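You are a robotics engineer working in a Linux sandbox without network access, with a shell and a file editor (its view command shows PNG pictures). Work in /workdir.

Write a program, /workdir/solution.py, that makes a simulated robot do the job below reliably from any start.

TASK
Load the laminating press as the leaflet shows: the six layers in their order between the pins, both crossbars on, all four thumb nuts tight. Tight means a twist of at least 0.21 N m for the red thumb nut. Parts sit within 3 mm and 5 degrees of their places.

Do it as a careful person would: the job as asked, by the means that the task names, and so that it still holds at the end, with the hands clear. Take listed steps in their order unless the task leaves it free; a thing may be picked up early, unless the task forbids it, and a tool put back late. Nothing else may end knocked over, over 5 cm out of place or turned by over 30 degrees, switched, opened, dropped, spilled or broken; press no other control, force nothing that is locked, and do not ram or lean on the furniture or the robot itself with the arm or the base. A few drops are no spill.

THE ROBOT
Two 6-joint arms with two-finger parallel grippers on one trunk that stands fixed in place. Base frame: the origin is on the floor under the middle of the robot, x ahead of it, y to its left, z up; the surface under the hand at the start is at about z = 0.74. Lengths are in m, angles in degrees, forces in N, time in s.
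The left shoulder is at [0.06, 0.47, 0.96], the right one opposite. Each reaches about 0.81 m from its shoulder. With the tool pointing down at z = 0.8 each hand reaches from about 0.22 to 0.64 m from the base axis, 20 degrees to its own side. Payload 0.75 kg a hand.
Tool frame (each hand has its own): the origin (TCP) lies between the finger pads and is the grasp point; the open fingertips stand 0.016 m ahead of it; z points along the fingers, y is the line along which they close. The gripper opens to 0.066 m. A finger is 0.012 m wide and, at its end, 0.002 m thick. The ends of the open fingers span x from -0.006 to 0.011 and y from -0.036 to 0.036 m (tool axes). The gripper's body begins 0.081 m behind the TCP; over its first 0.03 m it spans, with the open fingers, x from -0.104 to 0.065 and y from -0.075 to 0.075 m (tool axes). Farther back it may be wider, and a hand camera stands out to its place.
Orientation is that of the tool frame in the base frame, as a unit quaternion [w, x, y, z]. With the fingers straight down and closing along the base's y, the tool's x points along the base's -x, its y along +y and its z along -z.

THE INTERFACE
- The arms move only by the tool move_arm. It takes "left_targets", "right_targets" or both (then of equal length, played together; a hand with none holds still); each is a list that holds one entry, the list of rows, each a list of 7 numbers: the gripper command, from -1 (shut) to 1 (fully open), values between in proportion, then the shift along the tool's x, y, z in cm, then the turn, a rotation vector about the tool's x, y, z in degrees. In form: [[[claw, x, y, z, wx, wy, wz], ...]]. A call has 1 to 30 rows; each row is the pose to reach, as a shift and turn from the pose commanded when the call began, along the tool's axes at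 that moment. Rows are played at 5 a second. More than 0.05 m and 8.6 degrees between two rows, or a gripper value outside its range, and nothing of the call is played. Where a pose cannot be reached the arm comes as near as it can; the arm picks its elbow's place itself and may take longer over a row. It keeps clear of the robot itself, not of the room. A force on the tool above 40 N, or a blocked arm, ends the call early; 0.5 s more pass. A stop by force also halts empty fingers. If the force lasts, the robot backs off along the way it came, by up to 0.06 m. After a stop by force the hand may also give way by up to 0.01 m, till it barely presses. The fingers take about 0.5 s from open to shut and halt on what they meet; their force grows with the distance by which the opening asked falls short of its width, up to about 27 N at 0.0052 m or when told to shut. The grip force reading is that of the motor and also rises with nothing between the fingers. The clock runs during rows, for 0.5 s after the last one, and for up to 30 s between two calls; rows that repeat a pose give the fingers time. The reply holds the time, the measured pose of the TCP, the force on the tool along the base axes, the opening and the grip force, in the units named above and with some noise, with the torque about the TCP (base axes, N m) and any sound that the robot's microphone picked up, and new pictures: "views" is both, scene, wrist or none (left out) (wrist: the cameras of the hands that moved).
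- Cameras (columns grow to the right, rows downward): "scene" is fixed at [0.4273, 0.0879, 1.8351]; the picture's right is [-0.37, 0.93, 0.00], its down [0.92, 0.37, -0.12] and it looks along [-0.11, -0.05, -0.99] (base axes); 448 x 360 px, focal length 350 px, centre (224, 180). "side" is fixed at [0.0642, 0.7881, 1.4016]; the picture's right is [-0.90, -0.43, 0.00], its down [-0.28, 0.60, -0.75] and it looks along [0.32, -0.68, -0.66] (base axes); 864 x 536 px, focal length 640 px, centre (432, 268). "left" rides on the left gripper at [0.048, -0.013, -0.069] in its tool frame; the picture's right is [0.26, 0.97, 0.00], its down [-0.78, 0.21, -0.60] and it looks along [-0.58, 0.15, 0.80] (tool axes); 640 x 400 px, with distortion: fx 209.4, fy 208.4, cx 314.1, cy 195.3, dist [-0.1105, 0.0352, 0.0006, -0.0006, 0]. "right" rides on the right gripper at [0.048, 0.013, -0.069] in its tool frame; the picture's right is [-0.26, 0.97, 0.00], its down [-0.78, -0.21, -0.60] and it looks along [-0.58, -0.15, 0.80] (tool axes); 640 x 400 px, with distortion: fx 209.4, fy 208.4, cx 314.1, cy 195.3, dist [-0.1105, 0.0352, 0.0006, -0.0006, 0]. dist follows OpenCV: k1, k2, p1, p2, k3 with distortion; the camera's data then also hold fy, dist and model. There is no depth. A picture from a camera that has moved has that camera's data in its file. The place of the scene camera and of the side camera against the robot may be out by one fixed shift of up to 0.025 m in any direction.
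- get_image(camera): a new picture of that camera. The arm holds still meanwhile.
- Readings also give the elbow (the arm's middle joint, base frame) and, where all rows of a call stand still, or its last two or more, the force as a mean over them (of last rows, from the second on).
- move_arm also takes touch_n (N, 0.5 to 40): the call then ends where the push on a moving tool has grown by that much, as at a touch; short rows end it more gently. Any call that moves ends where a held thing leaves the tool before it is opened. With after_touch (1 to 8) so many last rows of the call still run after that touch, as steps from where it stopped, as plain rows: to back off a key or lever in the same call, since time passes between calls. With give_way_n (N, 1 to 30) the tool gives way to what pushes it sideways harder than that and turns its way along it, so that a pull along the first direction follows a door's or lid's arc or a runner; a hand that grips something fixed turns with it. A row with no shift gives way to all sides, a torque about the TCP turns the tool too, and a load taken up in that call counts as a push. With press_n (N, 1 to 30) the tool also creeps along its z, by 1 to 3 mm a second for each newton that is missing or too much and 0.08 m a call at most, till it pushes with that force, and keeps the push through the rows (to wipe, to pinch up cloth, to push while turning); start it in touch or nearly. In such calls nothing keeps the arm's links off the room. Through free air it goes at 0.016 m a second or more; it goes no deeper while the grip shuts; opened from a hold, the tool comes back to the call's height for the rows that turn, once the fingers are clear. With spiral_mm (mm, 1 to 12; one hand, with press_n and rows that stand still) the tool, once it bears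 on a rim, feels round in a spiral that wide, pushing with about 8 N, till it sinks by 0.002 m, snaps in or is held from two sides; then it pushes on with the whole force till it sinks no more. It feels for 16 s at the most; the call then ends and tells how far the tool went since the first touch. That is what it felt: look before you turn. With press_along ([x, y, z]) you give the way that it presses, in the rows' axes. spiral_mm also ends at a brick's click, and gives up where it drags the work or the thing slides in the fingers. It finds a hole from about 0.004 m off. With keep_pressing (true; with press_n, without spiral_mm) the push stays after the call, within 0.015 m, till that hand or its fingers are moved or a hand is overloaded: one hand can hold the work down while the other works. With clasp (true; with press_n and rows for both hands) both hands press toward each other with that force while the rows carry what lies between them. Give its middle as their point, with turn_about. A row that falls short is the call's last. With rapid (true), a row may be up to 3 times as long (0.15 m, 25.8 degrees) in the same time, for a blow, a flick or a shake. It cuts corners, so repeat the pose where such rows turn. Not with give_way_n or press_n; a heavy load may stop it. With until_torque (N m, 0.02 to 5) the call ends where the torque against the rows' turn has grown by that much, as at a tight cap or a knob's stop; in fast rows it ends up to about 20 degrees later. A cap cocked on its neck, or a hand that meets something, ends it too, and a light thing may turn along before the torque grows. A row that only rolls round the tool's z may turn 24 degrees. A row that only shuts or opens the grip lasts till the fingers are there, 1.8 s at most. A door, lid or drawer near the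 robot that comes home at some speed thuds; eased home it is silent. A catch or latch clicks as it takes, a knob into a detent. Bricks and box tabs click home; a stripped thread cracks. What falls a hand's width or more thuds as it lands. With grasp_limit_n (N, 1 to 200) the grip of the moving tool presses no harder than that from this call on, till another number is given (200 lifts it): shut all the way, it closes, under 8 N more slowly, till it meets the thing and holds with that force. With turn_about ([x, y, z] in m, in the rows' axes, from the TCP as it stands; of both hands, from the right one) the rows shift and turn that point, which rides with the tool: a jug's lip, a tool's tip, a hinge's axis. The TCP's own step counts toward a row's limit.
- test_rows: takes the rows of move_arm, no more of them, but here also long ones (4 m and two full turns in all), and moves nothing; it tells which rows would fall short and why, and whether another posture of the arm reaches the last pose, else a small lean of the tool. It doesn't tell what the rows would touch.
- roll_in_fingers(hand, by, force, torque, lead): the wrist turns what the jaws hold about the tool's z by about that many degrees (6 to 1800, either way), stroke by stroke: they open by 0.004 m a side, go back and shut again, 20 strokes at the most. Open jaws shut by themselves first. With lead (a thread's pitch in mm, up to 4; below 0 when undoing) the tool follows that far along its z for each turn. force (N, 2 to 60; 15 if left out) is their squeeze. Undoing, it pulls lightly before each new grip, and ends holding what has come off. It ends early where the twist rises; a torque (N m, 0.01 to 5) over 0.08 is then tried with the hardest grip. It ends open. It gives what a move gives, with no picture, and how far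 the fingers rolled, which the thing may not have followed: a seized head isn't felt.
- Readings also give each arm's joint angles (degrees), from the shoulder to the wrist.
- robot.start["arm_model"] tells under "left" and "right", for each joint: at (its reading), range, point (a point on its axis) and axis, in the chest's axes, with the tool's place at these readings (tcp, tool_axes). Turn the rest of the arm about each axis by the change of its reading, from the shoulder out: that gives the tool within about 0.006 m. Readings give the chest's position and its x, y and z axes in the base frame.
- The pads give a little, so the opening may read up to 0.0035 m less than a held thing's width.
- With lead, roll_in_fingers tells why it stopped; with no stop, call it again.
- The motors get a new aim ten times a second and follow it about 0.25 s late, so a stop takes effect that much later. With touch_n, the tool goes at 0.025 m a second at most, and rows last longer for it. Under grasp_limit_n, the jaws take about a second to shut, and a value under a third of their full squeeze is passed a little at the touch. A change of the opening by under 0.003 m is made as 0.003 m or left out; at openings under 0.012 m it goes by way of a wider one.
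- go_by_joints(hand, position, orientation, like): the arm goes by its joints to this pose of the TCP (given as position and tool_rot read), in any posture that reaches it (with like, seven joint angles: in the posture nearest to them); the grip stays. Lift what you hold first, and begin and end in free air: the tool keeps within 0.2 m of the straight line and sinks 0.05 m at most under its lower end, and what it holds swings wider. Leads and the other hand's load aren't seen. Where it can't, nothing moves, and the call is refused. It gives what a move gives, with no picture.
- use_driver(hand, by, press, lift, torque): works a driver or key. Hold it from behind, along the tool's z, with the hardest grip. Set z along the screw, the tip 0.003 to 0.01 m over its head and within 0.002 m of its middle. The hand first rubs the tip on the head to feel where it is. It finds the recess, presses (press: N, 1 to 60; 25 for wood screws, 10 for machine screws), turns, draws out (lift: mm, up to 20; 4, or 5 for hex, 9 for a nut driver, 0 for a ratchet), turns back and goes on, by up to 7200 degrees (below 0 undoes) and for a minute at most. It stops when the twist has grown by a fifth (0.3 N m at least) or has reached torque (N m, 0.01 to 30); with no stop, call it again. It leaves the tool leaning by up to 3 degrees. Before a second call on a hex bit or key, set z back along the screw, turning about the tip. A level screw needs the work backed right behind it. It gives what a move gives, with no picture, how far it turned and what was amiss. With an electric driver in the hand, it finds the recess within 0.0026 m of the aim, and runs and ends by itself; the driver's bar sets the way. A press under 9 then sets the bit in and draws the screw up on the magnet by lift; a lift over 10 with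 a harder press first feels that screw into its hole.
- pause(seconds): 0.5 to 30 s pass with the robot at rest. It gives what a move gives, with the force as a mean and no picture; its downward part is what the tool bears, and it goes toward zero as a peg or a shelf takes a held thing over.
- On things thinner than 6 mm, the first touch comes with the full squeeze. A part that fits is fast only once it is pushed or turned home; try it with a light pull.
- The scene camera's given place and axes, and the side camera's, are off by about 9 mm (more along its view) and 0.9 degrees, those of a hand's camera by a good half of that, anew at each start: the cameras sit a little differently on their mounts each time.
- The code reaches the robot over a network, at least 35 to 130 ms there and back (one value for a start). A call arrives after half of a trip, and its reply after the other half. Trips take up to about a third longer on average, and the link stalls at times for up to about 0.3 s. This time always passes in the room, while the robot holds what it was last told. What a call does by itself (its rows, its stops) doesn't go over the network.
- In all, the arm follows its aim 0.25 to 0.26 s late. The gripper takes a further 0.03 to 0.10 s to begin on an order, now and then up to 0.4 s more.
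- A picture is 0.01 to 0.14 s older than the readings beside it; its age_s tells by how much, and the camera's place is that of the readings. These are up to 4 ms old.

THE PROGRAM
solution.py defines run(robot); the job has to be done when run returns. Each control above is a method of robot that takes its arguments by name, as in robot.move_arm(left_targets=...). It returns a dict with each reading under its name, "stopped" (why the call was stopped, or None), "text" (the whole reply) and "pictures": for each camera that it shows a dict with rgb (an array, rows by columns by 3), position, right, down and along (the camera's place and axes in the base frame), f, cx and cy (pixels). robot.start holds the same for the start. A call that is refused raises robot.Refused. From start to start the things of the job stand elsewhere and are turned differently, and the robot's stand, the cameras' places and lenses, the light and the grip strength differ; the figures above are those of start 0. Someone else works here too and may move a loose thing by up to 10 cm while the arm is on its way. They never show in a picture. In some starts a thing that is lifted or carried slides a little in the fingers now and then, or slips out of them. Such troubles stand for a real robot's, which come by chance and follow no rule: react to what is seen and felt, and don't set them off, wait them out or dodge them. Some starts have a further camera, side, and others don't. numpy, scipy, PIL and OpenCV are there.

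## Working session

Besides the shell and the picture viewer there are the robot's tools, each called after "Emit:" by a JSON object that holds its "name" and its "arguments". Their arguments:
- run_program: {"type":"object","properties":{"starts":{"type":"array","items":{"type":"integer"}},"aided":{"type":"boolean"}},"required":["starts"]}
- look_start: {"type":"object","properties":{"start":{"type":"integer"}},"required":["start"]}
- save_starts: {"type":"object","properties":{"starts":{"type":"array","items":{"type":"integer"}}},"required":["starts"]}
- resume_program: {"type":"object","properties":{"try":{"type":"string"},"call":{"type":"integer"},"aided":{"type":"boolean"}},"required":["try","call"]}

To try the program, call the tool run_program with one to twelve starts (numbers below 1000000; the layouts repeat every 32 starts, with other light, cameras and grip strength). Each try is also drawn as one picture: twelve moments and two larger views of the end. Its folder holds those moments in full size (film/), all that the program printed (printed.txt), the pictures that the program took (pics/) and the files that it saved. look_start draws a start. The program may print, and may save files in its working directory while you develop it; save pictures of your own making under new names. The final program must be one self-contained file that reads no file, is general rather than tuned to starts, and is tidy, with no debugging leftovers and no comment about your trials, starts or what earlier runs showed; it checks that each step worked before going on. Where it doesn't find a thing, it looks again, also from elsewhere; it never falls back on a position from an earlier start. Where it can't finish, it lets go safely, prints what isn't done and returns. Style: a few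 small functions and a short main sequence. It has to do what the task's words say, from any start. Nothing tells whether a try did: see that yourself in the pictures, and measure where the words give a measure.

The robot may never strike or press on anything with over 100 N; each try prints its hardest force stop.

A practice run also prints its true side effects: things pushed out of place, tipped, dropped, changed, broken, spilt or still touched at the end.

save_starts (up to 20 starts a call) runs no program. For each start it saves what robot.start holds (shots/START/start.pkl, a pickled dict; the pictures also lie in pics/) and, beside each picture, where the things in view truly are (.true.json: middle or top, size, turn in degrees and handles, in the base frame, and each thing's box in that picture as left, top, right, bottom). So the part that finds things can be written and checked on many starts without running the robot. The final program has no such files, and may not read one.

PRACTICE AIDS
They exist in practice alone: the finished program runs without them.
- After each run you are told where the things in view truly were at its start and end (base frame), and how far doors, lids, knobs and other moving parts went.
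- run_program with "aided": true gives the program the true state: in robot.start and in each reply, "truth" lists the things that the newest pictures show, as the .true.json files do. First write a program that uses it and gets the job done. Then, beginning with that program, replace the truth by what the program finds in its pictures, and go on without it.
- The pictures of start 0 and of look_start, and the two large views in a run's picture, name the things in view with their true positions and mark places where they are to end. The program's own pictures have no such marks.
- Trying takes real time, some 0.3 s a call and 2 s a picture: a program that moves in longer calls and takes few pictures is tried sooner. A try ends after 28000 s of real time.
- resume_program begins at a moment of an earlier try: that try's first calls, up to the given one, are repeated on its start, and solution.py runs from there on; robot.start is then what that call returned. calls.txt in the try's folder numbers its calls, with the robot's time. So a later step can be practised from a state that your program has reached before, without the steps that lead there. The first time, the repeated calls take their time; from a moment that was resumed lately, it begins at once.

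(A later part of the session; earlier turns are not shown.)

```bash
cd /workdir && cat src/p1_geometry.py src/p2_vision.py
```

```text
"""Loads the laminating press: six layers, two crossbars, four thumb nuts.

The scene camera tells roughly where things are. Each hand's camera is calibrated on its own
fingers and on the press bed, and then measures parts by fitting their edges. Lengths are in
metres and angles in degrees. A pose is a 4 x 4 matrix; a thing's origin is the middle of its top
face, with x along its length.
"""
import contextlib
import itertools
from collections import namedtuple

import cv2
import numpy as np
from numpy.linalg import inv, norm
from scipy.ndimage import map_coordinates
from scipy.optimize import least_squares
from scipy.spatial import ConvexHull
from scipy.spatial.transform import Rotation


class Trouble(Exception):
    """A step did not work."""


# ---------------------------------------------------------------- poses and solids

def shift(x=0.0, y=0.0, z=0.0):
    pose = np.eye(4)
    pose[:3, 3] = x, y, z
    return pose


def turn(x=0.0, y=0.0, z=0.0):
    pose = np.eye(4)
    pose[:3, :3] = cv2.Rodrigues(np.radians([x, y, z]))[0]
    return pose


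def turn_of(pose):
    return Rotation.from_matrix(pose[:3, :3]).as_rotvec(degrees=True)


def yaw_of(pose):
    return np.degrees(np.arctan2(pose[1, 0], pose[0, 0]))


def tilt_of(pose):
    return np.degrees(np.arccos(min(1.0, abs(pose[2, 2]))))


def level(pose, z):
    return shift(pose[0, 3], pose[1, 3], z) @ turn(z=yaw_of(pose))


def facing(pose, like):
    """Of the two poses of a symmetric thing the one that points like the other."""
    return pose @ turn(z=180 * (pose[:3, 0] @ like[:3, 0] < 0))


def nudge(pose, step):
    """The pose after a shift and a turn (six numbers) along its own axes."""
    return pose @ shift(*step[:3]) @ turn(*step[3:])


def gap(pose, other):
    """The nudge that leads from one pose to the other."""
    between = inv(pose) @ other
    return np.r_[between[:3, 3], turn_of(between)]


def apart(pose, other):
    """How far two poses differ, a degree counting as 2 mm."""
    return norm(gap(pose, other) * np.repeat([1, 0.002], 3))


def apply(pose, points):
    return np.asarray(points, float) @ pose[:3, :3].T + pose[:3, 3]


def wrap(angle, period=360):
    return (angle + period / 2) % period - period / 2


class Solid:
    """A convex piece: its planes, and points spaced along its edges."""

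    def __init__(self, corners, spacing=0.002):
        self.corners = corners = np.asarray(corners, float)
        hull = ConvexHull(corners)
        normals = hull.equations[:, :3]
        self.planes = np.unique(hull.equations.round(7), axis=0)
        rows = []
        for face, neighbours in enumerate(hull.neighbors):
            for k, other in enumerate(neighbours):
                if other > face and normals[face] @ normals[other] < 0.999:
                    a, b = corners[np.delete(hull.simplices[face], k)]
                    n = max(1, int(norm(b - a) / spacing))
                    rows += [(a + (b - a) * (i + 0.5) / n, (b - a) / n, normals[face], normals[other])
                             for i in range(n)]
        self.edges = np.array(rows).transpose(1, 0, 2)

    def outline(self, eye):
        """Points and directions of the silhouette and of the sharp edges that face the eye."""
        points, steps, first, second = self.edges
        a, b = ((eye - points) * first).sum(1), ((eye - points) * second).sum(1)
        seen = (a * b < 0) | ((np.minimum(a, b) > 0) & ((first * second).sum(1) < 0.3))
        return np.stack([points[seen], steps[seen]])

    def hides(self, eye, points, grown=-1e-4):
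        a = self.planes[:, :3] @ eye + self.planes[:, 3] - grown
        b = points @ self.planes[:, :3].T + self.planes[:, 3] - grown
        crossing = a / (a - b + 1e-15)
        entry, leaving = np.where(a > 0, crossing, 0).max(-1), np.where(b > 0, crossing, 1).min(-1)
        return ~((a > 0) & (b > 0)).any(-1) & (entry < leaving)

    def distance(self, points):
        return (points @ self.planes[:, :3].T + self.planes[:, 3]).max(-1)


def slab(length, width, thickness):
    return Solid(list(itertools.product((-length / 2, length / 2), (-width / 2, width / 2), (-thickness, 0))))


def post(x, y, *rings):
    """A round upright piece, given as rings of (height, radius)."""
    angles = np.radians(np.arange(0, 360, 12))
    return Solid([(x + r * np.cos(a), y + r * np.sin(a), z) for z, r in rings for a in angles])


# ---------------------------------------------------------------- the things of the job

TABLE = 0.74
BED_TOP = TABLE + 0.0305
STUD_TOP, PIN_TOP, POST_RADIUS = 0.089, 0.040, 0.004
STUDS = [(x, y) for x in (-0.055, 0.055) for y in (-0.05, 0.05)]
PINS = [(side * x, y) for side in (-1, 1) for x, y in ((0.083, -0.0296), (0.1046, 0), (0.083, 0.0296))]


def bed_solids():
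    solids, r = [slab(0.2694, 0.1494, 0.0265)], POST_RADIUS
    for x, y in STUDS:
        solids += [post(x, y, (0.001, 0.009), (0.00105, 0.009)), post(x, y, (0, r), (0.055, r)),
                   post(x, y, (0.055, r), (STUD_TOP - 0.001, r), (STUD_TOP, r - 0.001))]
    return solids + [post(x, y, (0, r), (PIN_TOP - 0.002, r), (PIN_TOP, r - 0.002)) for x, y in PINS]


class Thing:
    """A part. Its guides are the pins or studs of the bed, whose height is given."""

    def __init__(self, name, colour, size, solids=None, holes=(), guides=STUD_TOP):
        self.name, self.colour, self.size, self.guides = name, colour, np.array(size), guides
        self.solids = (solids or [slab(*size)]) + [post(x, 0, (0, r), (5e-5, r)) for x, r in holes]
        self.round, self.thin, self.is_layer = size[0] == size[1], size[2] < 0.006, guides == PIN_TOP
        self.covers = {"green", "plywood", "white", "black"} - {colour} if self.is_layer else ()  # may lie on it
        xs, ys = (np.linspace(-side / 2, side / 2, int(side / 0.004)) for side in size[:2])
        self.face = np.array(list(itertools.product(xs, ys, [0])))
        if self.round:
            self.face = self.face[norm(self.face, axis=1) < size[0] / 2]
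        self.surface = np.vstack([self.face] + [solid.edges[0] for solid in self.solids])
        self.pose = self.home = self.seat = None  # where it is, where it lay last, and where on the bed it sits
        self.handled = self.fell = self.lost = False
        self.turned = self.twist = 0.0

    def distance(self, other, pose=None):
        """About how far the other thing is from this one, here or at another pose."""
        points = apply(inv(self.pose if pose is None else pose) @ other.pose, other.surface)
        return self.solids[0].distance(points).min(initial=np.inf)


def layer(name, colour, thickness):
    return Thing(name, colour, (0.2, 0.05, thickness), guides=PIN_TOP)


def crossbar():
    return Thing("crossbar", "tan", (0.136, 0.028, 0.018), holes=[(-0.05, 0.0045), (0.05, 0.0045)])


def thumb_nut():
    head, collar = post(0, 0, (-0.012, 0.0159), (0, 0.0159)), post(0, 0, (-0.018, 0.009), (-0.012, 0.009))
    bore = post(0, 0, (-0.01805, 0.0042), (-0.018, 0.0042))
    return Thing("thumb nut", "red", (0.032, 0.032, 0.018), [head, collar, bore], [(0, 0.0042)])


def press_bed():
    return Thing("press bed", "brown", (0.27, 0.15, BED_TOP - TABLE), bed_solids())


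def leaflet():
    return Thing("leaflet", "white", (0.42, 0.297, 0.002))


# ---------------------------------------------------------------- seeing

# A material, its brightness, redness and blueness against the table's (as logarithms), how much they vary,
# and how much glare of the lamps may lie on it. A second row gives its look in the shade.
COLOURS = [
    ("table", (-0.04, 0.0, 0.0), (0.12, 0.03, 0.035), 0),
    ("floor", (-0.15, 0.06, -0.19), (0.17, 0.03, 0.05), 0),
    ("black", (-0.55, 0.05, -0.035), (0.11, 0.03, 0.035), 0.25),
    ("black", (-1.05, 0.02, 0.0), (0.25, 0.05, 0.06), 0),
    ("white", (0.38, 0.0, 0.0), (0.09, 0.035, 0.05), 0),
    ("green", (-0.15, -0.20, -0.22), (0.20, 0.05, 0.05), 0.4),
    ("green", (-0.75, -0.11, -0.36), (0.20, 0.05, 0.06), 0),
    ("plywood", (0.26, 0.11, -0.22), (0.11, 0.035, 0.05), 0),
    ("tan", (0.03, 0.22, -0.42), (0.17, 0.04, 0.06), 0.2),
    ("brown", (-0.55, 0.29, -0.23), (0.16, 0.05, 0.055), 0.35),
    ("red", (-0.65, 0.85, -0.10), (0.30, 0.18, 0.10), 0.25),
]


def with_glare(colour, glare):
    green, red, blue = np.log(np.exp(2.2 * (colour[0] + np.r_[0, colour[1:]])) + glare * np.array([1, 1.1, 0.92])) / 2.2
    return np.float32([green, red - green, blue - green])


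def sample(image, pixels):
    flat = np.asarray(pixels, np.float32).reshape(len(pixels), -1, 2)
    values = cv2.remap(image, flat, None, cv2.INTER_CUBIC, borderMode=cv2.BORDER_REPLICATE)
    return values.reshape(*pixels.shape[:-1], 3)


def floor_grid(centre, half, z, cell):
    xs, ys = (np.arange(c - h, c + h, cell) for c, h in zip(centre, half))
    return np.stack(np.meshgrid(xs, ys, [z], indexing="ij"), -1)[:, :, 0]


def footprint(thing, yaw, cell, margin=0.0):
    """The thing's outline, turned and grown, as a mask on a floor grid."""
    n = int((norm(thing.size[:2] / 2 + margin) + 0.012) / cell)
    x, y = np.mgrid[-n:n + 1, -n:n + 1] * cell
    c, s = np.cos(np.radians(yaw)), np.sin(np.radians(yaw))
    if thing.round:
        return np.hypot(x, y) - thing.size[0] / 2 - margin
    return np.maximum(abs(c * x + s * y) - thing.size[0] / 2, abs(c * y - s * x) - thing.size[1] / 2) - margin


def correlate(image, mask, border=cv2.BORDER_CONSTANT):
    return cv2.filter2D(np.float32(image), -1, np.float32(mask), borderType=border)


class View:
    """A picture, the pose of its camera, and the solids (pose, solid) that block its sight."""

    def __init__(self, picture, pose, table_colour=0.0, blinds=()):
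        self.picture, self.pose, self.table_colour, self.blinds = picture, pose, table_colour, list(blinds)
        self.rgb = cv2.GaussianBlur(np.float32(picture["rgb"]), (0, 0), 0.5)
        self.contrast = self.rgb @ np.float32([[0.33, 0.34, 0.33], [1, -1, 0], [0.4, 0.4, -0.8]]).T

    def project(self, points):
        lens, local = self.picture, apply(inv(self.pose), points)
        x, y = np.moveaxis(local[..., :2] / np.maximum(local[..., 2:], 1e-3), -1, 0)
        k1, k2, p1, p2, k3 = lens.get("dist", np.zeros(5))
        r2 = x * x + y * y
        radial = 1 + r2 * (k1 + r2 * (k2 + r2 * k3))
        u = x * radial + 2 * p1 * x * y + p2 * (r2 + 2 * x * x)
        v = y * radial + 2 * p2 * x * y + p1 * (r2 + 2 * y * y)
        return np.stack([lens["f"] * u + lens["cx"], lens.get("fy", lens["f"]) * v + lens["cy"]], -1)

    def sees(self, points, others=(), margin=0.001):
        """Which of the points lie in the picture, with neither a blind nor another thing before them."""
        pixels = self.project(points)
        seen = (pixels > 2).all(-1) & (pixels < np.array(self.rgb.shape[1::-1]) - 3).all(-1)
        for pose, solid in self.blinds + [(other.pose, other.solids[0]) for other in others]:
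            back = inv(pose)
            seen[seen] = ~solid.hides(apply(back, self.pose[:3, 3]), apply(back, points[seen]), margin)
        return seen

    def colours(self, points):
        red, green, blue = np.moveaxis(np.log(np.maximum(sample(self.rgb, self.project(points)), 4)), -1, 0)
        return np.stack([green, red - green, blue - green], -1) - np.float32(self.table_colour)

    def materials(self, points):
        """For each material, how likely it is that the picture shows it at these points."""
        colours, odds = self.colours(points), {}
        overexposed = sample(self.rgb, self.project(points))[..., :1] > 250
        reddest = colours + overexposed * np.float32([0, 0.15, 0])
        for name, colour, spread, glare in COLOURS:
            shades = [with_glare(colour, glare * share) for share in ((0, 0.3, 0.6, 1) if glare else (0,))]
            misses = [(np.clip(shade, colours, reddest) - shade) ** 2 @ np.float32(spread) ** -2 for shade in shades]
            odds[name] = odds.get(name, 0) + (1 + np.min(misses, 0) / 6) ** -5
        total = sum(odds.values()) + 0.002
        return {name: odd / total for name, odd in odds.items()}

    def likeness(self, points, thing, others):
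        """How likely it is that the points show the thing's colour, leaving out other things of that colour."""
        eye, twins = self.pose[:3, 3], [other for other in others if other.colour == thing.colour]
        return self.materials(points)[thing.colour] * self.sees(eye + 2 * (points - eye), twins, 0.004)

    def shows(self, thing, pose, others=()):
        """How much of what would be seen of the thing's top at that pose has the thing's colour and is no other's."""
        face, eye = thing.face, apply(inv(pose), self.pose[:3, 3])
        for solid in thing.solids[1:]:
            face = face[~solid.hides(eye, face)]
        points = apply(pose, face)
        return self.likeness(points, thing, others).sum() / max(1, self.sees(points).sum())

    def balance(self, centre):
        """Takes the commonest greyish colour round a place as that of the table."""
        points = floor_grid(centre, (0.2, 0.35), TABLE, 0.005)
        colours = (self.colours(points) + self.table_colour)[self.sees(points)]
        colours = colours[(abs(colours[:, 1:]) < 0.2).all(1)]
        mode = np.median(colours, 0)
        for _ in range(10):
            mode = np.average(colours, 0, np.exp(-(((colours - mode) / (0.25, 0.05, 0.05)) ** 2).sum(1)))
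        self.table_colour = mode

    def search(self, thing, centre, half, z, cell=0.002, covers=(), taken=()):
        """The level pose in an area at which the thing's outline best fits its colour, and a score."""
        points = floor_grid(centre, np.add(half, thing.size[0] / 2 + 0.01), z, cell)
        seen, materials, own = self.sees(points), self.materials(points), self.likeness(points, thing, taken)
        foreign = (1 - own - 0.9 * sum(materials[name] for name in materials if name in covers)) * seen
        allowed = (abs(points[..., :2] - centre[:2]) <= half).all(-1)
        best = (-np.inf, None)
        for yaw in [0] if thing.round else range(0, 180, 3):
            outline = footprint(thing, yaw, cell)
            inside, rim = outline < 0, (outline > 0.001) & (outline < 0.009)
            score = correlate(own - foreign, inside / inside.sum()) - correlate(own, rim / rim.sum())
            at = np.unravel_index(np.where(allowed, score, -9).argmax(), score.shape)
            if score[at] > best[0]:
                best = score[at], shift(*points[at]) @ turn(z=yaw)
        return best[::-1]

    def edges_near(self, points, steps, reach):
        """For each point of an outline the picture's edge within reach: its pixel, normal and weight."""
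        pixels = self.project(points)
        along = self.project(points + steps / 2) - self.project(points - steps / 2)
        length = norm(along, axis=1) + 1e-9
        along /= length[:, None]
        normal = along[:, ::-1] * (1, -1)
        offsets = np.arange(-reach - 1, reach + 1.1, 0.5)
        line = pixels[:, None] + offsets[:, None] * normal[:, None]
        profile = sum(sample(self.contrast, line + side * along[:, None]) for side in (-1, 0, 1)) / 3
        slope, offsets = norm(profile[:, 2:] - profile[:, :-2], axis=2), offsets[2:-2]
        before, here, after = slope[:, :-2], slope[:, 1:-1], slope[:, 2:]
        merit = np.sqrt(here) * (here >= before) * (here > after) * np.exp(-(offsets / reach) ** 2)
        peak = np.arange(len(points)), merit.argmax(1)
        fine = 0.25 * (before - after)[peak] / ((before - 2 * here + after)[peak] - 1e-9)
        found = pixels + (offsets[peak[1]] + np.clip(fine, -0.25, 0.25))[:, None] * normal
        return found, normal, np.clip((here[peak] - 3) / 8, 0, 1) * (merit[peak] > 0), np.minimum(length / 3, 1)

    def outline(self, thing, pose, others):
        eye = apply(inv(pose), self.pose[:3, 3])
        points, steps = np.concatenate([solid.outline(eye) for solid in thing.solids], 1)
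        seen = self.sees(apply(pose, points), others)
        for solid in thing.solids:
            seen[seen] = ~solid.hides(eye, points[seen])
        return points[seen], steps[seen]

    def fit(self, thing, expected, spread, others=(), guesses=(), reaches=(8, 5, 3, 2, 2)):
        """The thing's pose by its edges, tried from the expected pose and from further guesses."""
        fits = [fit_outline([self], lambda view, at: view.outline(thing, at, others), guess, expected, spread, reaches)
                for guess in [expected, *guesses]]
        return max(fits, key=lambda fit: fit[1])


def fit_outline(views, outline, pose, expected, spread, reaches):
    """Draws outline(view, pose) onto the pictures' edges. Gives the pose and the share that lies on edges."""
    def across(at):
        return (np.vstack([view.project(apply(at, points)) for view, points, _ in lines]) * normal).sum(1)

    prior, small = np.diag(1 / np.square(spread)), np.repeat([1e-6, 1e-3], 3)
    for reach in reaches:
        lines = [line for line in ((view, *outline(view, pose)) for view in views) if len(line[1]) >= 10]
        if not lines:
            return pose, 0.0
        edges = [view.edges_near(apply(pose, points), steps @ pose[:3, :3].T, reach) for view, points, steps in lines]
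        found, normal, strength, length = map(np.concatenate, zip(*edges))
        rates = (np.array([across(nudge(pose, step)) for step in np.diag(small)]) - across(pose)).T / small
        for _ in range(4):
            miss = (found * normal).sum(1) - across(pose)
            weighted = rates.T * (strength * length / (1 + (miss / (0.4 * reach)) ** 2) ** 2 * (2 / reach) ** 2)
            views[0].certainty = certainty = weighted @ rates + prior
            pose = nudge(pose, np.linalg.solve(certainty, weighted @ miss + prior @ gap(pose, expected)))
    return pose, np.average((strength > 0.2) & (abs(miss) < 0.9), weights=length)
```

```bash
cd /workdir && cat src/p3_arm.py src/p4_bench.py
```

```text
# ---------------------------------------------------------------- the arms

FULL_OPENING, FINGER_END = 0.066, 0.016
DOWN = turn(y=180)
LOWEST = np.array([-170, -100, 26, -100, 12, -170])
HIGHEST = np.array([170, 69, 152, 100, 122, 170])
AIM_LIMITS = LOWEST - (4, 3, 10, 30, 8, 4), HIGHEST + (4, 0.6, 6, 30, 3, 4)


def finger_edges(opening):
    """Points and directions of the fingers' silhouette in the hand's camera, in the tool frame."""
    lines = [((8.1, 0.1, 16), (-2.0, 0.1, 16), 8), ((8.1, 1.4, 16), (13.1, 17.3, -14), 20),
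             ((-2.0, 0.1, 16), (-23.4, 6.1, -44), 40)]
    points = np.vstack([np.linspace(a, b, n + 2)[1:-1] for a, b, n in lines]) / 1000 + (0, opening / 2, 0)
    steps = np.vstack([[np.subtract(b, a) / n] * n for a, b, n in lines]) / 1000
    return np.vstack([points, points * (1, -1, 1)]), np.vstack([steps, steps * (1, -1, 1)])


def finger_blind(side):
    """What a finger hides from the hand's camera."""
    corners = [(8, 0, 16), (-2, 0, 16), (9, 2, 16), (-29, 7.5, -60), (20, 7.5, -60), (15, 3, -14),
               (30, 60, -40), (-29, 60, -40), (30, 60, -60), (-29, 60, -60)]
    return Solid(np.multiply(corners, (0.001, 0.001 * side, 0.001)), spacing=1)


class Arm:
    """One arm. Poses are true ones: the readings, corrected by what the calibration found."""

    def __init__(self, robot, side):
        self.robot, self.side, self.sign = robot, side, 1 if side == "right" else -1
        model = robot.start["arm_model"][side]
        shoulder, elbow, wrist = np.array(model["point"])[[1, 3, 5]]
        self.shoulder = shoulder + np.round(robot.start["chest position"], 3)
        self.upper, self.forearm, self.hand = norm(elbow - shoulder), norm(wrist - elbow), norm(model["tcp"] - wrist)
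        ahead, _, up = apply(turn(z=-self.sign * model["at"][0]), elbow - shoulder)
        self.kink = np.degrees(np.arctan2(ahead, up)) - model["at"][1]
        self.bias, self.drift, self.base = np.zeros(6), np.zeros(6), np.eye(4)
        self.blinds = {side: finger_blind(side) for side in (-1, 1)}
        self.claw, self.table_colour = 1.0, 0.0
        self.berth = 0.012  # the room that the hand leaves round the robot's stand
        self.load = self.grasp = None
        self.read(robot.start)
        self.aim = self.joints.copy()
        self.mount = self.finger_mount = inv(self.pose) @ camera_pose(robot.start["pictures"][side])

    def forward(self, joints):
        a, b, c, d, e, f = joints * np.array([self.sign, 1, 1, self.sign, 1, self.sign])
        return (shift(*self.shoulder) @ turn(z=a) @ turn(y=b + self.kink) @ shift(z=self.upper) @ turn(y=c - self.kink)
                @ shift(z=self.forearm) @ turn(z=d) @ turn(y=e) @ turn(z=f) @ shift(z=self.hand))

    def pose_at(self, joints):
        return self.base @ self.forward(joints + self.bias)

    def joints_for(self, pose):
        x, y, z = pose[:3, 3] - self.base[:3, 3] - self.hand * pose[:3, 2] - self.shoulder
        bend = np.arccos(np.clip((x * x + y * y + z * z - self.upper ** 2 - self.forearm ** 2)
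                                 / (2 * self.upper * self.forearm), -1, 1))
        rise = np.arctan2(np.hypot(x, y), z) - np.arctan2(np.sin(bend), self.upper / self.forearm + np.cos(bend))
        swing, rise, bend = np.degrees([np.arctan2(y, x), rise, bend])
        w = (turn(z=swing) @ turn(y=rise + bend)).T @ pose
        roll, twist = np.degrees([np.arctan2(w[1, 2], w[0, 2]), np.arctan2(w[2, 1], -w[2, 0])])
        pitch = np.degrees(np.arccos(np.clip(w[2, 2], -1, 1)))
        return np.array([self.sign * swing, rise - self.kink, bend + self.kink,
                         self.sign * roll, pitch, self.sign * twist]) - self.bias

    def reaches(self, pose):
        joints = self.joints_for(pose)
        return bool(((joints > LOWEST) & (joints < HIGHEST)).all())

    def read(self, reply):
        """Takes in a reply. The coarse joint readings are refined by the finer one of the position."""
        self.reply, self.opening = reply, reply[self.side + "_opening"]
        joints = np.delete(np.array(reply[self.side + "_joint angles"], float), 2)
        here = self.forward(joints)[:3, 3]
        rates = np.array([self.forward(joints + step)[:3, 3] - here for step in np.eye(6) * 0.01]).T / 0.01
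        miss = reply[self.side + "_position"] - here
        self.joints = joints + rates.T @ np.linalg.solve(rates @ rates.T + np.eye(3) * 2e-5, miss)
        self.pose = self.pose_at(self.joints)

    def play(self, aims, **options):
        """Sends joint aims as rows. Tells whether they all ran."""
        for first in range(0, len(aims), 30):
            part, origin = aims[first:first + 30], self.forward(self.aim)
            rows = [[self.claw, *(gap(origin, self.forward(aim)) * np.repeat([100, 1], 3)).tolist()] for aim in part]
            reply = self.robot.move_arm(**{self.side + "_targets": [rows]}, **options)
            self.read(reply)
            self.aim = part[-1]
            if reply["stopped"] or "out of reach" in reply["text"]:
                self.aim = self.joints.copy()
                self.berth += 0.005 * ("robot's body" in reply["text"])
                return False
        return True

    def anchor(self):
        """Orders the present pose outright, so that the pose from which rows count is known exactly."""
        pose = self.forward(self.aim)
        rotation = np.roll(Rotation.from_matrix(pose[:3, :3]).as_quat(), 1)
        self.read(self.robot.go_by_joints(hand=self.side, position=pose[:3, 3].tolist(), orientation=rotation.tolist(),
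                                          like=np.insert(self.aim, 2, 0).tolist()))

    def lag(self, joints, way):
        """How far sag and friction keep the joints from their aims when they move that way (-1, 0 or 1)."""
        radius = norm((self.forward(joints)[:3, 3] - self.shoulder)[:2])
        sag = np.array([0, 3.2 * radius - 0.2, 0.4, 0, 0, -0.05])
        return self.drift + sag - way * np.array([0.14, 1.9 * radius + 0.18, 0.38, 0.15, 0.26, 0.17])

    def follow(self, path, rest=1, **options):
        """Goes through joint angles, leading each joint by its lag. Tells which joints were to move."""
        aims, reached, way = [self.aim], self.joints.copy(), np.zeros(6)
        for joints in path:
            moving = abs(joints - reached) > 0.04
            way[moving], reached[moving] = np.sign(joints - reached)[moving], joints[moving]
            aim = np.clip(reached - self.lag(reached, way), *AIM_LIMITS)
            step = gap(self.forward(aims[-1]), self.forward(aim))
            aims += list(np.linspace(aims[-1], aim, 2 + int(max(norm(step[:3]) / 0.045, norm(step[3:]) / 8)))[1:])
        if not self.play(aims[1:] + aims[-1:] * rest, **options):
            raise Trouble(f"the {self.side} arm was stopped on its way")
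        return way != 0

    def path_to(self, pose, speed):
        """Joint angles along an arc round the shoulder, eased at both ends."""
        def polar(of):
            x, y, z = of[:3, 3] - self.shoulder
            swing = np.degrees(np.arctan2(y, x))
            return np.r_[swing, np.hypot(x, y), z, apply(turn(z=-swing), of[:3, 2])]

        first, last = np.r_[polar(self.pose), self.joints[5]], np.r_[polar(pose), self.joints_for(pose)[5]]
        travel = norm(pose[:3, 3] - self.pose[:3, 3]) / (0.2 * speed)
        rows = int(np.ceil(1.5 * max(travel, (abs(last - first)[[0, 6]].sum() + 60 * norm((last - first)[3:6])) / 10)))
        path = []
        for share in (1 - np.cos(np.linspace(0, np.pi, rows + 1)[1:])) / 2:
            swing, radius, height, *axis, twist = first + (last - first) * share
            frame = shift(radius, 0, height)
            frame[:3, 2] = axis / norm(axis)
            path.append(np.r_[self.joints_for(shift(*self.shoulder) @ turn(z=swing) @ frame)[:5], twist])
        return path

    def move(self, pose, speed=0.2):
        if speed > 0.05:
            self.drift = np.zeros(6)
        self.follow(self.path_to(pose, speed), rest=1 if speed > 0.05 else 4)

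    def trimmed(self, pose):
        """Joint angles that bring the tool over the pose by the wrist alone, which has the least friction."""
        def place(at):
            return np.r_[at[:2, 3] + FINGER_END * at[:2, 2], turn_of(at @ inv(pose))[2]]

        wrist = np.eye(6)[3:]
        rates = np.array([place(self.pose_at(self.joints + step)) - place(self.pose) for step in wrist]).T
        return self.joints + np.clip(np.linalg.solve(rates, place(pose) - place(self.pose)), -2, 2) @ wrist

    def settle(self, pose, within=0.0005):
        """Corrects until the tool is at the pose."""
        for _ in range(10):
            miss = gap(self.pose, pose)
            offset = (pose - self.pose)[:3] @ (0, 0, FINGER_END, 1)
            if norm(offset[:2]) > 0.002 or abs(offset[2]) > 0.0008 + within or norm(miss[3:5]) > 0.8:
                joints = self.joints_for(pose)
            elif norm(offset[:2]) > within or abs(miss[5]) > 500 * within:
                joints = self.trimmed(pose)
            else:
                return
            moved = self.follow(np.linspace(self.joints, joints, 3)[1:], rest=4)
            self.drift += 0.4 * moved * np.clip(self.joints - joints, -0.3, 0.3)

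    def relax(self):
        """Aims at the present pose, so that the arm neither pushes nor creeps."""
        self.follow([self.joints])

    def roll(self, angle):
        """Turns the last joint to that angle, clockwise seen from above. Gives the twist that it meets."""
        last = np.r_[self.aim[:5], self.sign * angle]
        aims = np.linspace(self.aim, last, 2 + int(norm(last - self.aim) / 23))
        if not self.play([*aims[1:], last], until_torque=0.6):
            raise Trouble(f"the {self.side} wrist was stopped")
        return self.reply[self.side + "_ft_torque"][2]

    def wiggle(self):
        """Circles the wrist a little, so that a part that bears on a rim finds its way in."""
        self.play([self.aim + 0.8 * np.sin(t / 6) * np.r_[0, 0, 0, np.cos(t), np.sin(t), np.sin(1.7 * t)]
                   for t in np.linspace(0, 6 * np.pi, 25)] + [self.aim] * 2)

    def grip(self, opening, force=200):
        self.claw = float(np.clip(2 * opening / FULL_OPENING - 1, -1, 1))
        for _ in range(3):
            self.play([self.aim] * (1 if opening else 2), grasp_limit_n=force)
            if abs(self.opening - opening) < 0.003 or self.reply[self.side + "_gripper_force"] > 6:
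                return

    def look(self):
        reply = self.robot.get_image(camera=self.side)
        blinds = [(self.pose @ shift(y=side * self.opening / 2), solid) for side, solid in self.blinds.items()]
        return View(reply["pictures"][self.side], self.pose @ self.mount, self.table_colour, blinds)


def camera_pose(picture):
    pose = shift(*picture["position"])
    pose[:3, :3] = Rotation.from_matrix(np.c_[picture["right"], picture["down"], picture["along"]]).as_matrix()
    return pose


def upright(arm, x, y, z, twist=0.0):
    """The tool pointing down at a place, with the arm's last joint at about that angle."""
    swing = np.degrees(np.arctan2(y - arm.shoulder[1], x - arm.shoulder[0]))
    return shift(x, y, z) @ turn(z=swing - arm.sign * twist) @ DOWN


def park(arm):
    """Takes the arm up and out to its side, where it hides nothing."""
    aside = upright(arm, arm.shoulder[0] + 0.03, arm.shoulder[1] - arm.sign * 0.3, TABLE + 0.28)
    if norm(arm.pose[:3, 3] - aside[:3, 3]) > 0.06:
        arm.move(aside)
        arm.anchor()


# ---------------------------------------------------------------- calibration

# How far short of the bed and how high above the table the hand is, and how far it is twisted.
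VIEWPOINTS = [(0.06, 0.25, 0), (0.08, 0.19, -50), (0, 0.23, -130), (0.14, 0.18, 0), (0, 0.23, 130), (0.02, 0.18, 60)]


def find_mount(arm, view):
    """Where the camera sits on the hand, by the fingers in its picture, and how well they fit."""
    edges, spread = finger_edges(arm.opening), np.repeat([0.01, 0.5], 3)
    fits = [fit_outline([view], lambda *_: edges, arm.pose @ shift(*offset), arm.pose, spread, (12, 8, 5, 3, 2))
            for offset in itertools.product((-0.006, 0, 0.006), repeat=3)]
    tool, share = max(fits, key=lambda fit: fit[1])
    return inv(tool) @ view.pose, share


def solve_errors(arm, bed, sightings):
    """Finds the joint offsets, base shift and camera mount that explain the sightings of the bed."""
    def misses(errors):
        arm.bias, arm.base, arm.mount = errors[:6], shift(*errors[6:9]), nudge(np.eye(4), errors[9:]) @ arm.finger_mount
        return np.concatenate([weight @ gap(seen, inv(arm.pose_at(joints) @ arm.mount) @ bed.pose)
                               for joints, seen, weight in sightings] + [errors / spread])

    spread = np.array([1.5, 0.4, 0.4, 3, 3, 3, 0.03, 0.03, 0.004, 0.0002, 0.0002, 0.0003, 0.2, 0.2, 0.2])
    misses(least_squares(misses, np.zeros(15), x_scale=spread, loss="soft_l1").x)
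    arm.pose = arm.pose_at(arm.joints)


def sight_bed(arm, view, bed, guess):
    """The joint angles, the bed's pose before the camera and the weight of that; None if it is not made out."""
    spread = np.repeat([0.02, 4], 3)
    steps = np.random.default_rng(0).normal(size=(30, 6)) * np.linspace(0.15 * spread, 0.6 * spread, 30)
    guess, _ = view.fit(bed, guess, spread, (), [nudge(guess, step) for step in steps], (12, 8, 6, 4, 3, 3, 2))
    seen, share = view.fit(bed, guess, spread, reaches=(2, 2))
    note('calib', arm.side, round(share, 2), gap(bed.pose, seen))  #DBG
    if share < 0.55:
        return None
    doubt = inv(view.certainty) + np.diag(np.repeat([0.0003, 0.12], 3) ** 2)
    return arm.joints, inv(view.pose) @ seen, np.linalg.cholesky(inv(doubt)).T


def calibrate(arm, bed):
    """Looks at the bed with the wrist turned in several ways and learns the arm's errors from it."""
    toward = bed.pose[:2, 3] - arm.shoulder[:2]
    sightings, mounts = [], []
    for back, height, twist in VIEWPOINTS:
        x, y = arm.shoulder[:2] + arm.base[:2, 3] + toward / norm(toward) * (min(norm(toward), 0.55) - back)
        arm.move(upright(arm, x, y, TABLE + height, twist))
        view, guess = arm.look(), bed.pose
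        if len(mounts) < 3:
            mounts.append(find_mount(arm, view))
            arm.finger_mount, _ = max(mounts, key=lambda mount: mount[1])
        if not sightings:
            view.balance((x, y))
            arm.table_colour = view.table_colour
            guess = facing(view.search(bed, guess[:2, 3], (0.09, 0.09), BED_TOP, 0.003)[0], guess)
        sighting = sight_bed(arm, view, bed, guess)
        if sighting:
            sightings.append(sighting)
            solve_errors(arm, bed, sightings)
    note('bias', arm.bias, arm.base[:3, 3], gap(arm.finger_mount, arm.mount), [round(m[1], 2) for m in mounts])  #DBG
    if len(sightings) < 3:
        raise Trouble(f"the {arm.side} hand's camera does not make out the press bed")


# ---------------------------------------------------------------- the bench

MIDDLE, HALF, CELL = np.array([0.5, 0.0]), np.array([0.45, 0.75]), 0.002
REST_TOP, CARRY_HEIGHT = TABLE + 0.014, BED_TOP + STUD_TOP + 0.042


def cells(points):
    """Indices into the maps of the table."""
    index = np.rint((points[..., :2] - MIDDLE + HALF) / CELL).astype(int)
    return tuple(np.moveaxis(np.clip(index, 0, np.rint(2 * HALF / CELL).astype(int) - 1), -1, 0))


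def height_map(things):
    heights = np.full(np.rint(2 * HALF / CELL).astype(int), TABLE - 0.008)
    for thing in things:
        points = apply(thing.pose, thing.surface)
        np.maximum.at(heights, cells(points), points[:, 2])
    return cv2.dilate(heights, np.ones((3, 3)))


def beside(thing, points, margin):
    """Which of the points lie over or under the thing or within a margin of that."""
    return (abs(apply(inv(thing.pose), points)[..., :2]) < thing.size[:2] / 2 + margin).all(-1)


def bare_table(view):
    """A map of where the picture shows the table itself."""
    points = floor_grid(MIDDLE, HALF, TABLE, CELL)
    return cv2.medianBlur(np.uint8((view.materials(points)["table"] > 0.3) & view.sees(points)), 5) > 0


def find_leaflet(view):
    """The pose of the leaning sheet, from the near edge of the largest white patch."""
    points = floor_grid(MIDDLE, HALF, TABLE, CELL)
    white = np.uint8((view.materials(points)["white"] > 0.5) & view.sees(points))
    patches, _ = cv2.findContours(white, cv2.RETR_EXTERNAL, cv2.CHAIN_APPROX_SIMPLE)
    patch = max(patches, key=cv2.contourArea, default=np.int32([[0, 0]]))
    corners = cv2.approxPolyDP(cv2.convexHull(patch), 4, True)[:, 0, ::-1] * CELL + MIDDLE - HALF
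    sides = [(a, b) for a, b in zip(corners, np.roll(corners, 1, 0)) if abs(a - b)[1] > 0.15]
    if not sides:
        raise Trouble("the leaflet is not in sight")
    left, right = sorted(min(sides, key=lambda side: sum(side)[0]), key=lambda corner: -corner[1])
    foot = shift(*(left + right) / 2, TABLE) @ turn(z=np.degrees(np.arctan2(*(right - left)[::-1])))
    return foot @ turn(x=63) @ shift(y=0.1485)


def seems_unmoved(view, part, others):
    if view.sees(apply(part.pose, part.face)).mean() < 0.8:
        return True
    pose, score = view.search(part, part.pose[:2, 3], (0.012, 0.012), part.pose[2, 3], 0.003, part.covers, others)
    return score > 0.3 and (part.round or abs(wrap(yaw_of(pose) - yaw_of(part.pose), 180)) < 8)


class Bench:
    """The arms, and the things where they were seen last."""

    def __init__(self, robot, parts):
        self.robot, self.arms = robot, [Arm(robot, "left"), Arm(robot, "right")]
        self.bed, self.leaflet, self.parts = press_bed(), leaflet(), parts
        self.rails = Thing("rests", "tan", (0.01, 0.01, 0.01))
        self.rails.pose = np.eye(4)
        self.scene_pose = None
        self.bare = self.smooth = True  # maps of where the table is empty, and where only loose parts are on it
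        self.outskirts = False  # a map of the empty table that the hands' cameras have seen

    def loose(self):
        return [part for part in self.parts if part.seat is None and part.pose is not None]

    def seated(self):
        return [part for part in self.parts if part.seat is not None]

    def all_but(self, *left_out):
        things = [self.bed, self.leaflet, self.rails, *self.loose(), *self.seated()]
        return [thing for thing in things if thing not in left_out]

    def set_bed(self, pose):
        self.bed.pose = pose
        for part in self.seated():
            part.pose = pose @ part.seat

    def make_way(self, arm=None):
        """Parks every arm but that one."""
        for other in self.arms:
            if other is not arm:
                park(other)

    def survey(self):
        """Finds everything anew with the scene camera."""
        self.make_way()
        picture = self.robot.get_image(camera="scene")["pictures"]["scene"]
        view = View(picture, camera_pose(picture) if self.scene_pose is None else self.scene_pose)
        view.balance(MIDDLE)
        self.leaflet.pose = find_leaflet(view)
        view.blinds = [(self.leaflet.pose @ shift(z=0.02), self.leaflet.solids[0])]
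        self.survey_bed(view)
        self.survey_parts(view)
        points = floor_grid(MIDDLE, HALF, TABLE, CELL)
        self.bare = np.where(view.sees(points), bare_table(view), self.outskirts)
        under_parts = view.sees(points) & ~view.sees(points, self.loose(), 0.012)
        self.smooth = np.where(beside(self.bed, points, 0.01), self.smooth, self.bare | under_parts)

    def survey_parts(self, view):
        """Looks for each loose part where it was, and then everywhere for those that are not there."""
        top = max([0] + [part.seat[2, 3] for part in self.seated() if part.is_layer])
        found = [part for part in self.seated() if part.seat[2, 3] >= top]
        for part in self.loose():
            if not part.fell and seems_unmoved(view, part, found):
                found.append(part)
        for part in self.parts:
            if part.seat is None and part not in found and not part.lost:
                height = (REST_TOP if part.is_layer else TABLE) + part.size[2]
                pose, score = view.search(part, MIDDLE, (0.3, 0.6), height, 0.003, part.covers, found)
                note('scene', part.name, pose, score)  #DBG
                if score > 0.03:
                    part.pose = pose
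                    found.append(part)

    def survey_bed(self, view):
        guess, score = view.search(self.bed, MIDDLE - (0.08, 0), (0.2, 0.35), BED_TOP, 0.003,
                                   {part.colour for part in self.seated()})
        pose, share = view.fit(self.bed, guess, (0.02, 0.02, 0.02, 0.1, 0.1, 5), reaches=(4, 3, 2, 2))
        note('scene bed', pose, score, share)  #DBG
        if score < 0.15 and share < 0.6:
            raise Trouble("the press bed is not in sight")
        if self.scene_pose is None:
            view.pose = self.scene_pose = shift(z=BED_TOP - pose[2, 3]) @ view.pose
        self.set_bed(facing(level(pose, BED_TOP), pose if self.bed.pose is None else self.bed.pose))

    def track_bed(self, view, *held):
        """Measures the bed in a hand's picture, searching for it if it has been moved."""
        expected, others = level(self.bed.pose, BED_TOP), [*self.seated(), *held]
        for reaches in ((6, 4, 3, 2, 2), (14, 10, 6, 4, 3, 2, 2)):
            self.set_bed(expected)
            pose, share = view.fit(self.bed, expected, (0.01, 0.01, 0.002, 0.4, 0.4, 3), others, reaches=reaches)
            note('  bed', gap(expected, pose) * MM, share)  #DBG
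            if share > 0.55:
                return self.set_bed(pose)
            colours = {part.colour for part in others}
            guess, _ = view.search(self.bed, expected[:2, 3], (0.12, 0.12), BED_TOP, 0.003, colours)
            expected = facing(guess, expected)
        raise Trouble("the press bed is not where it was")
```

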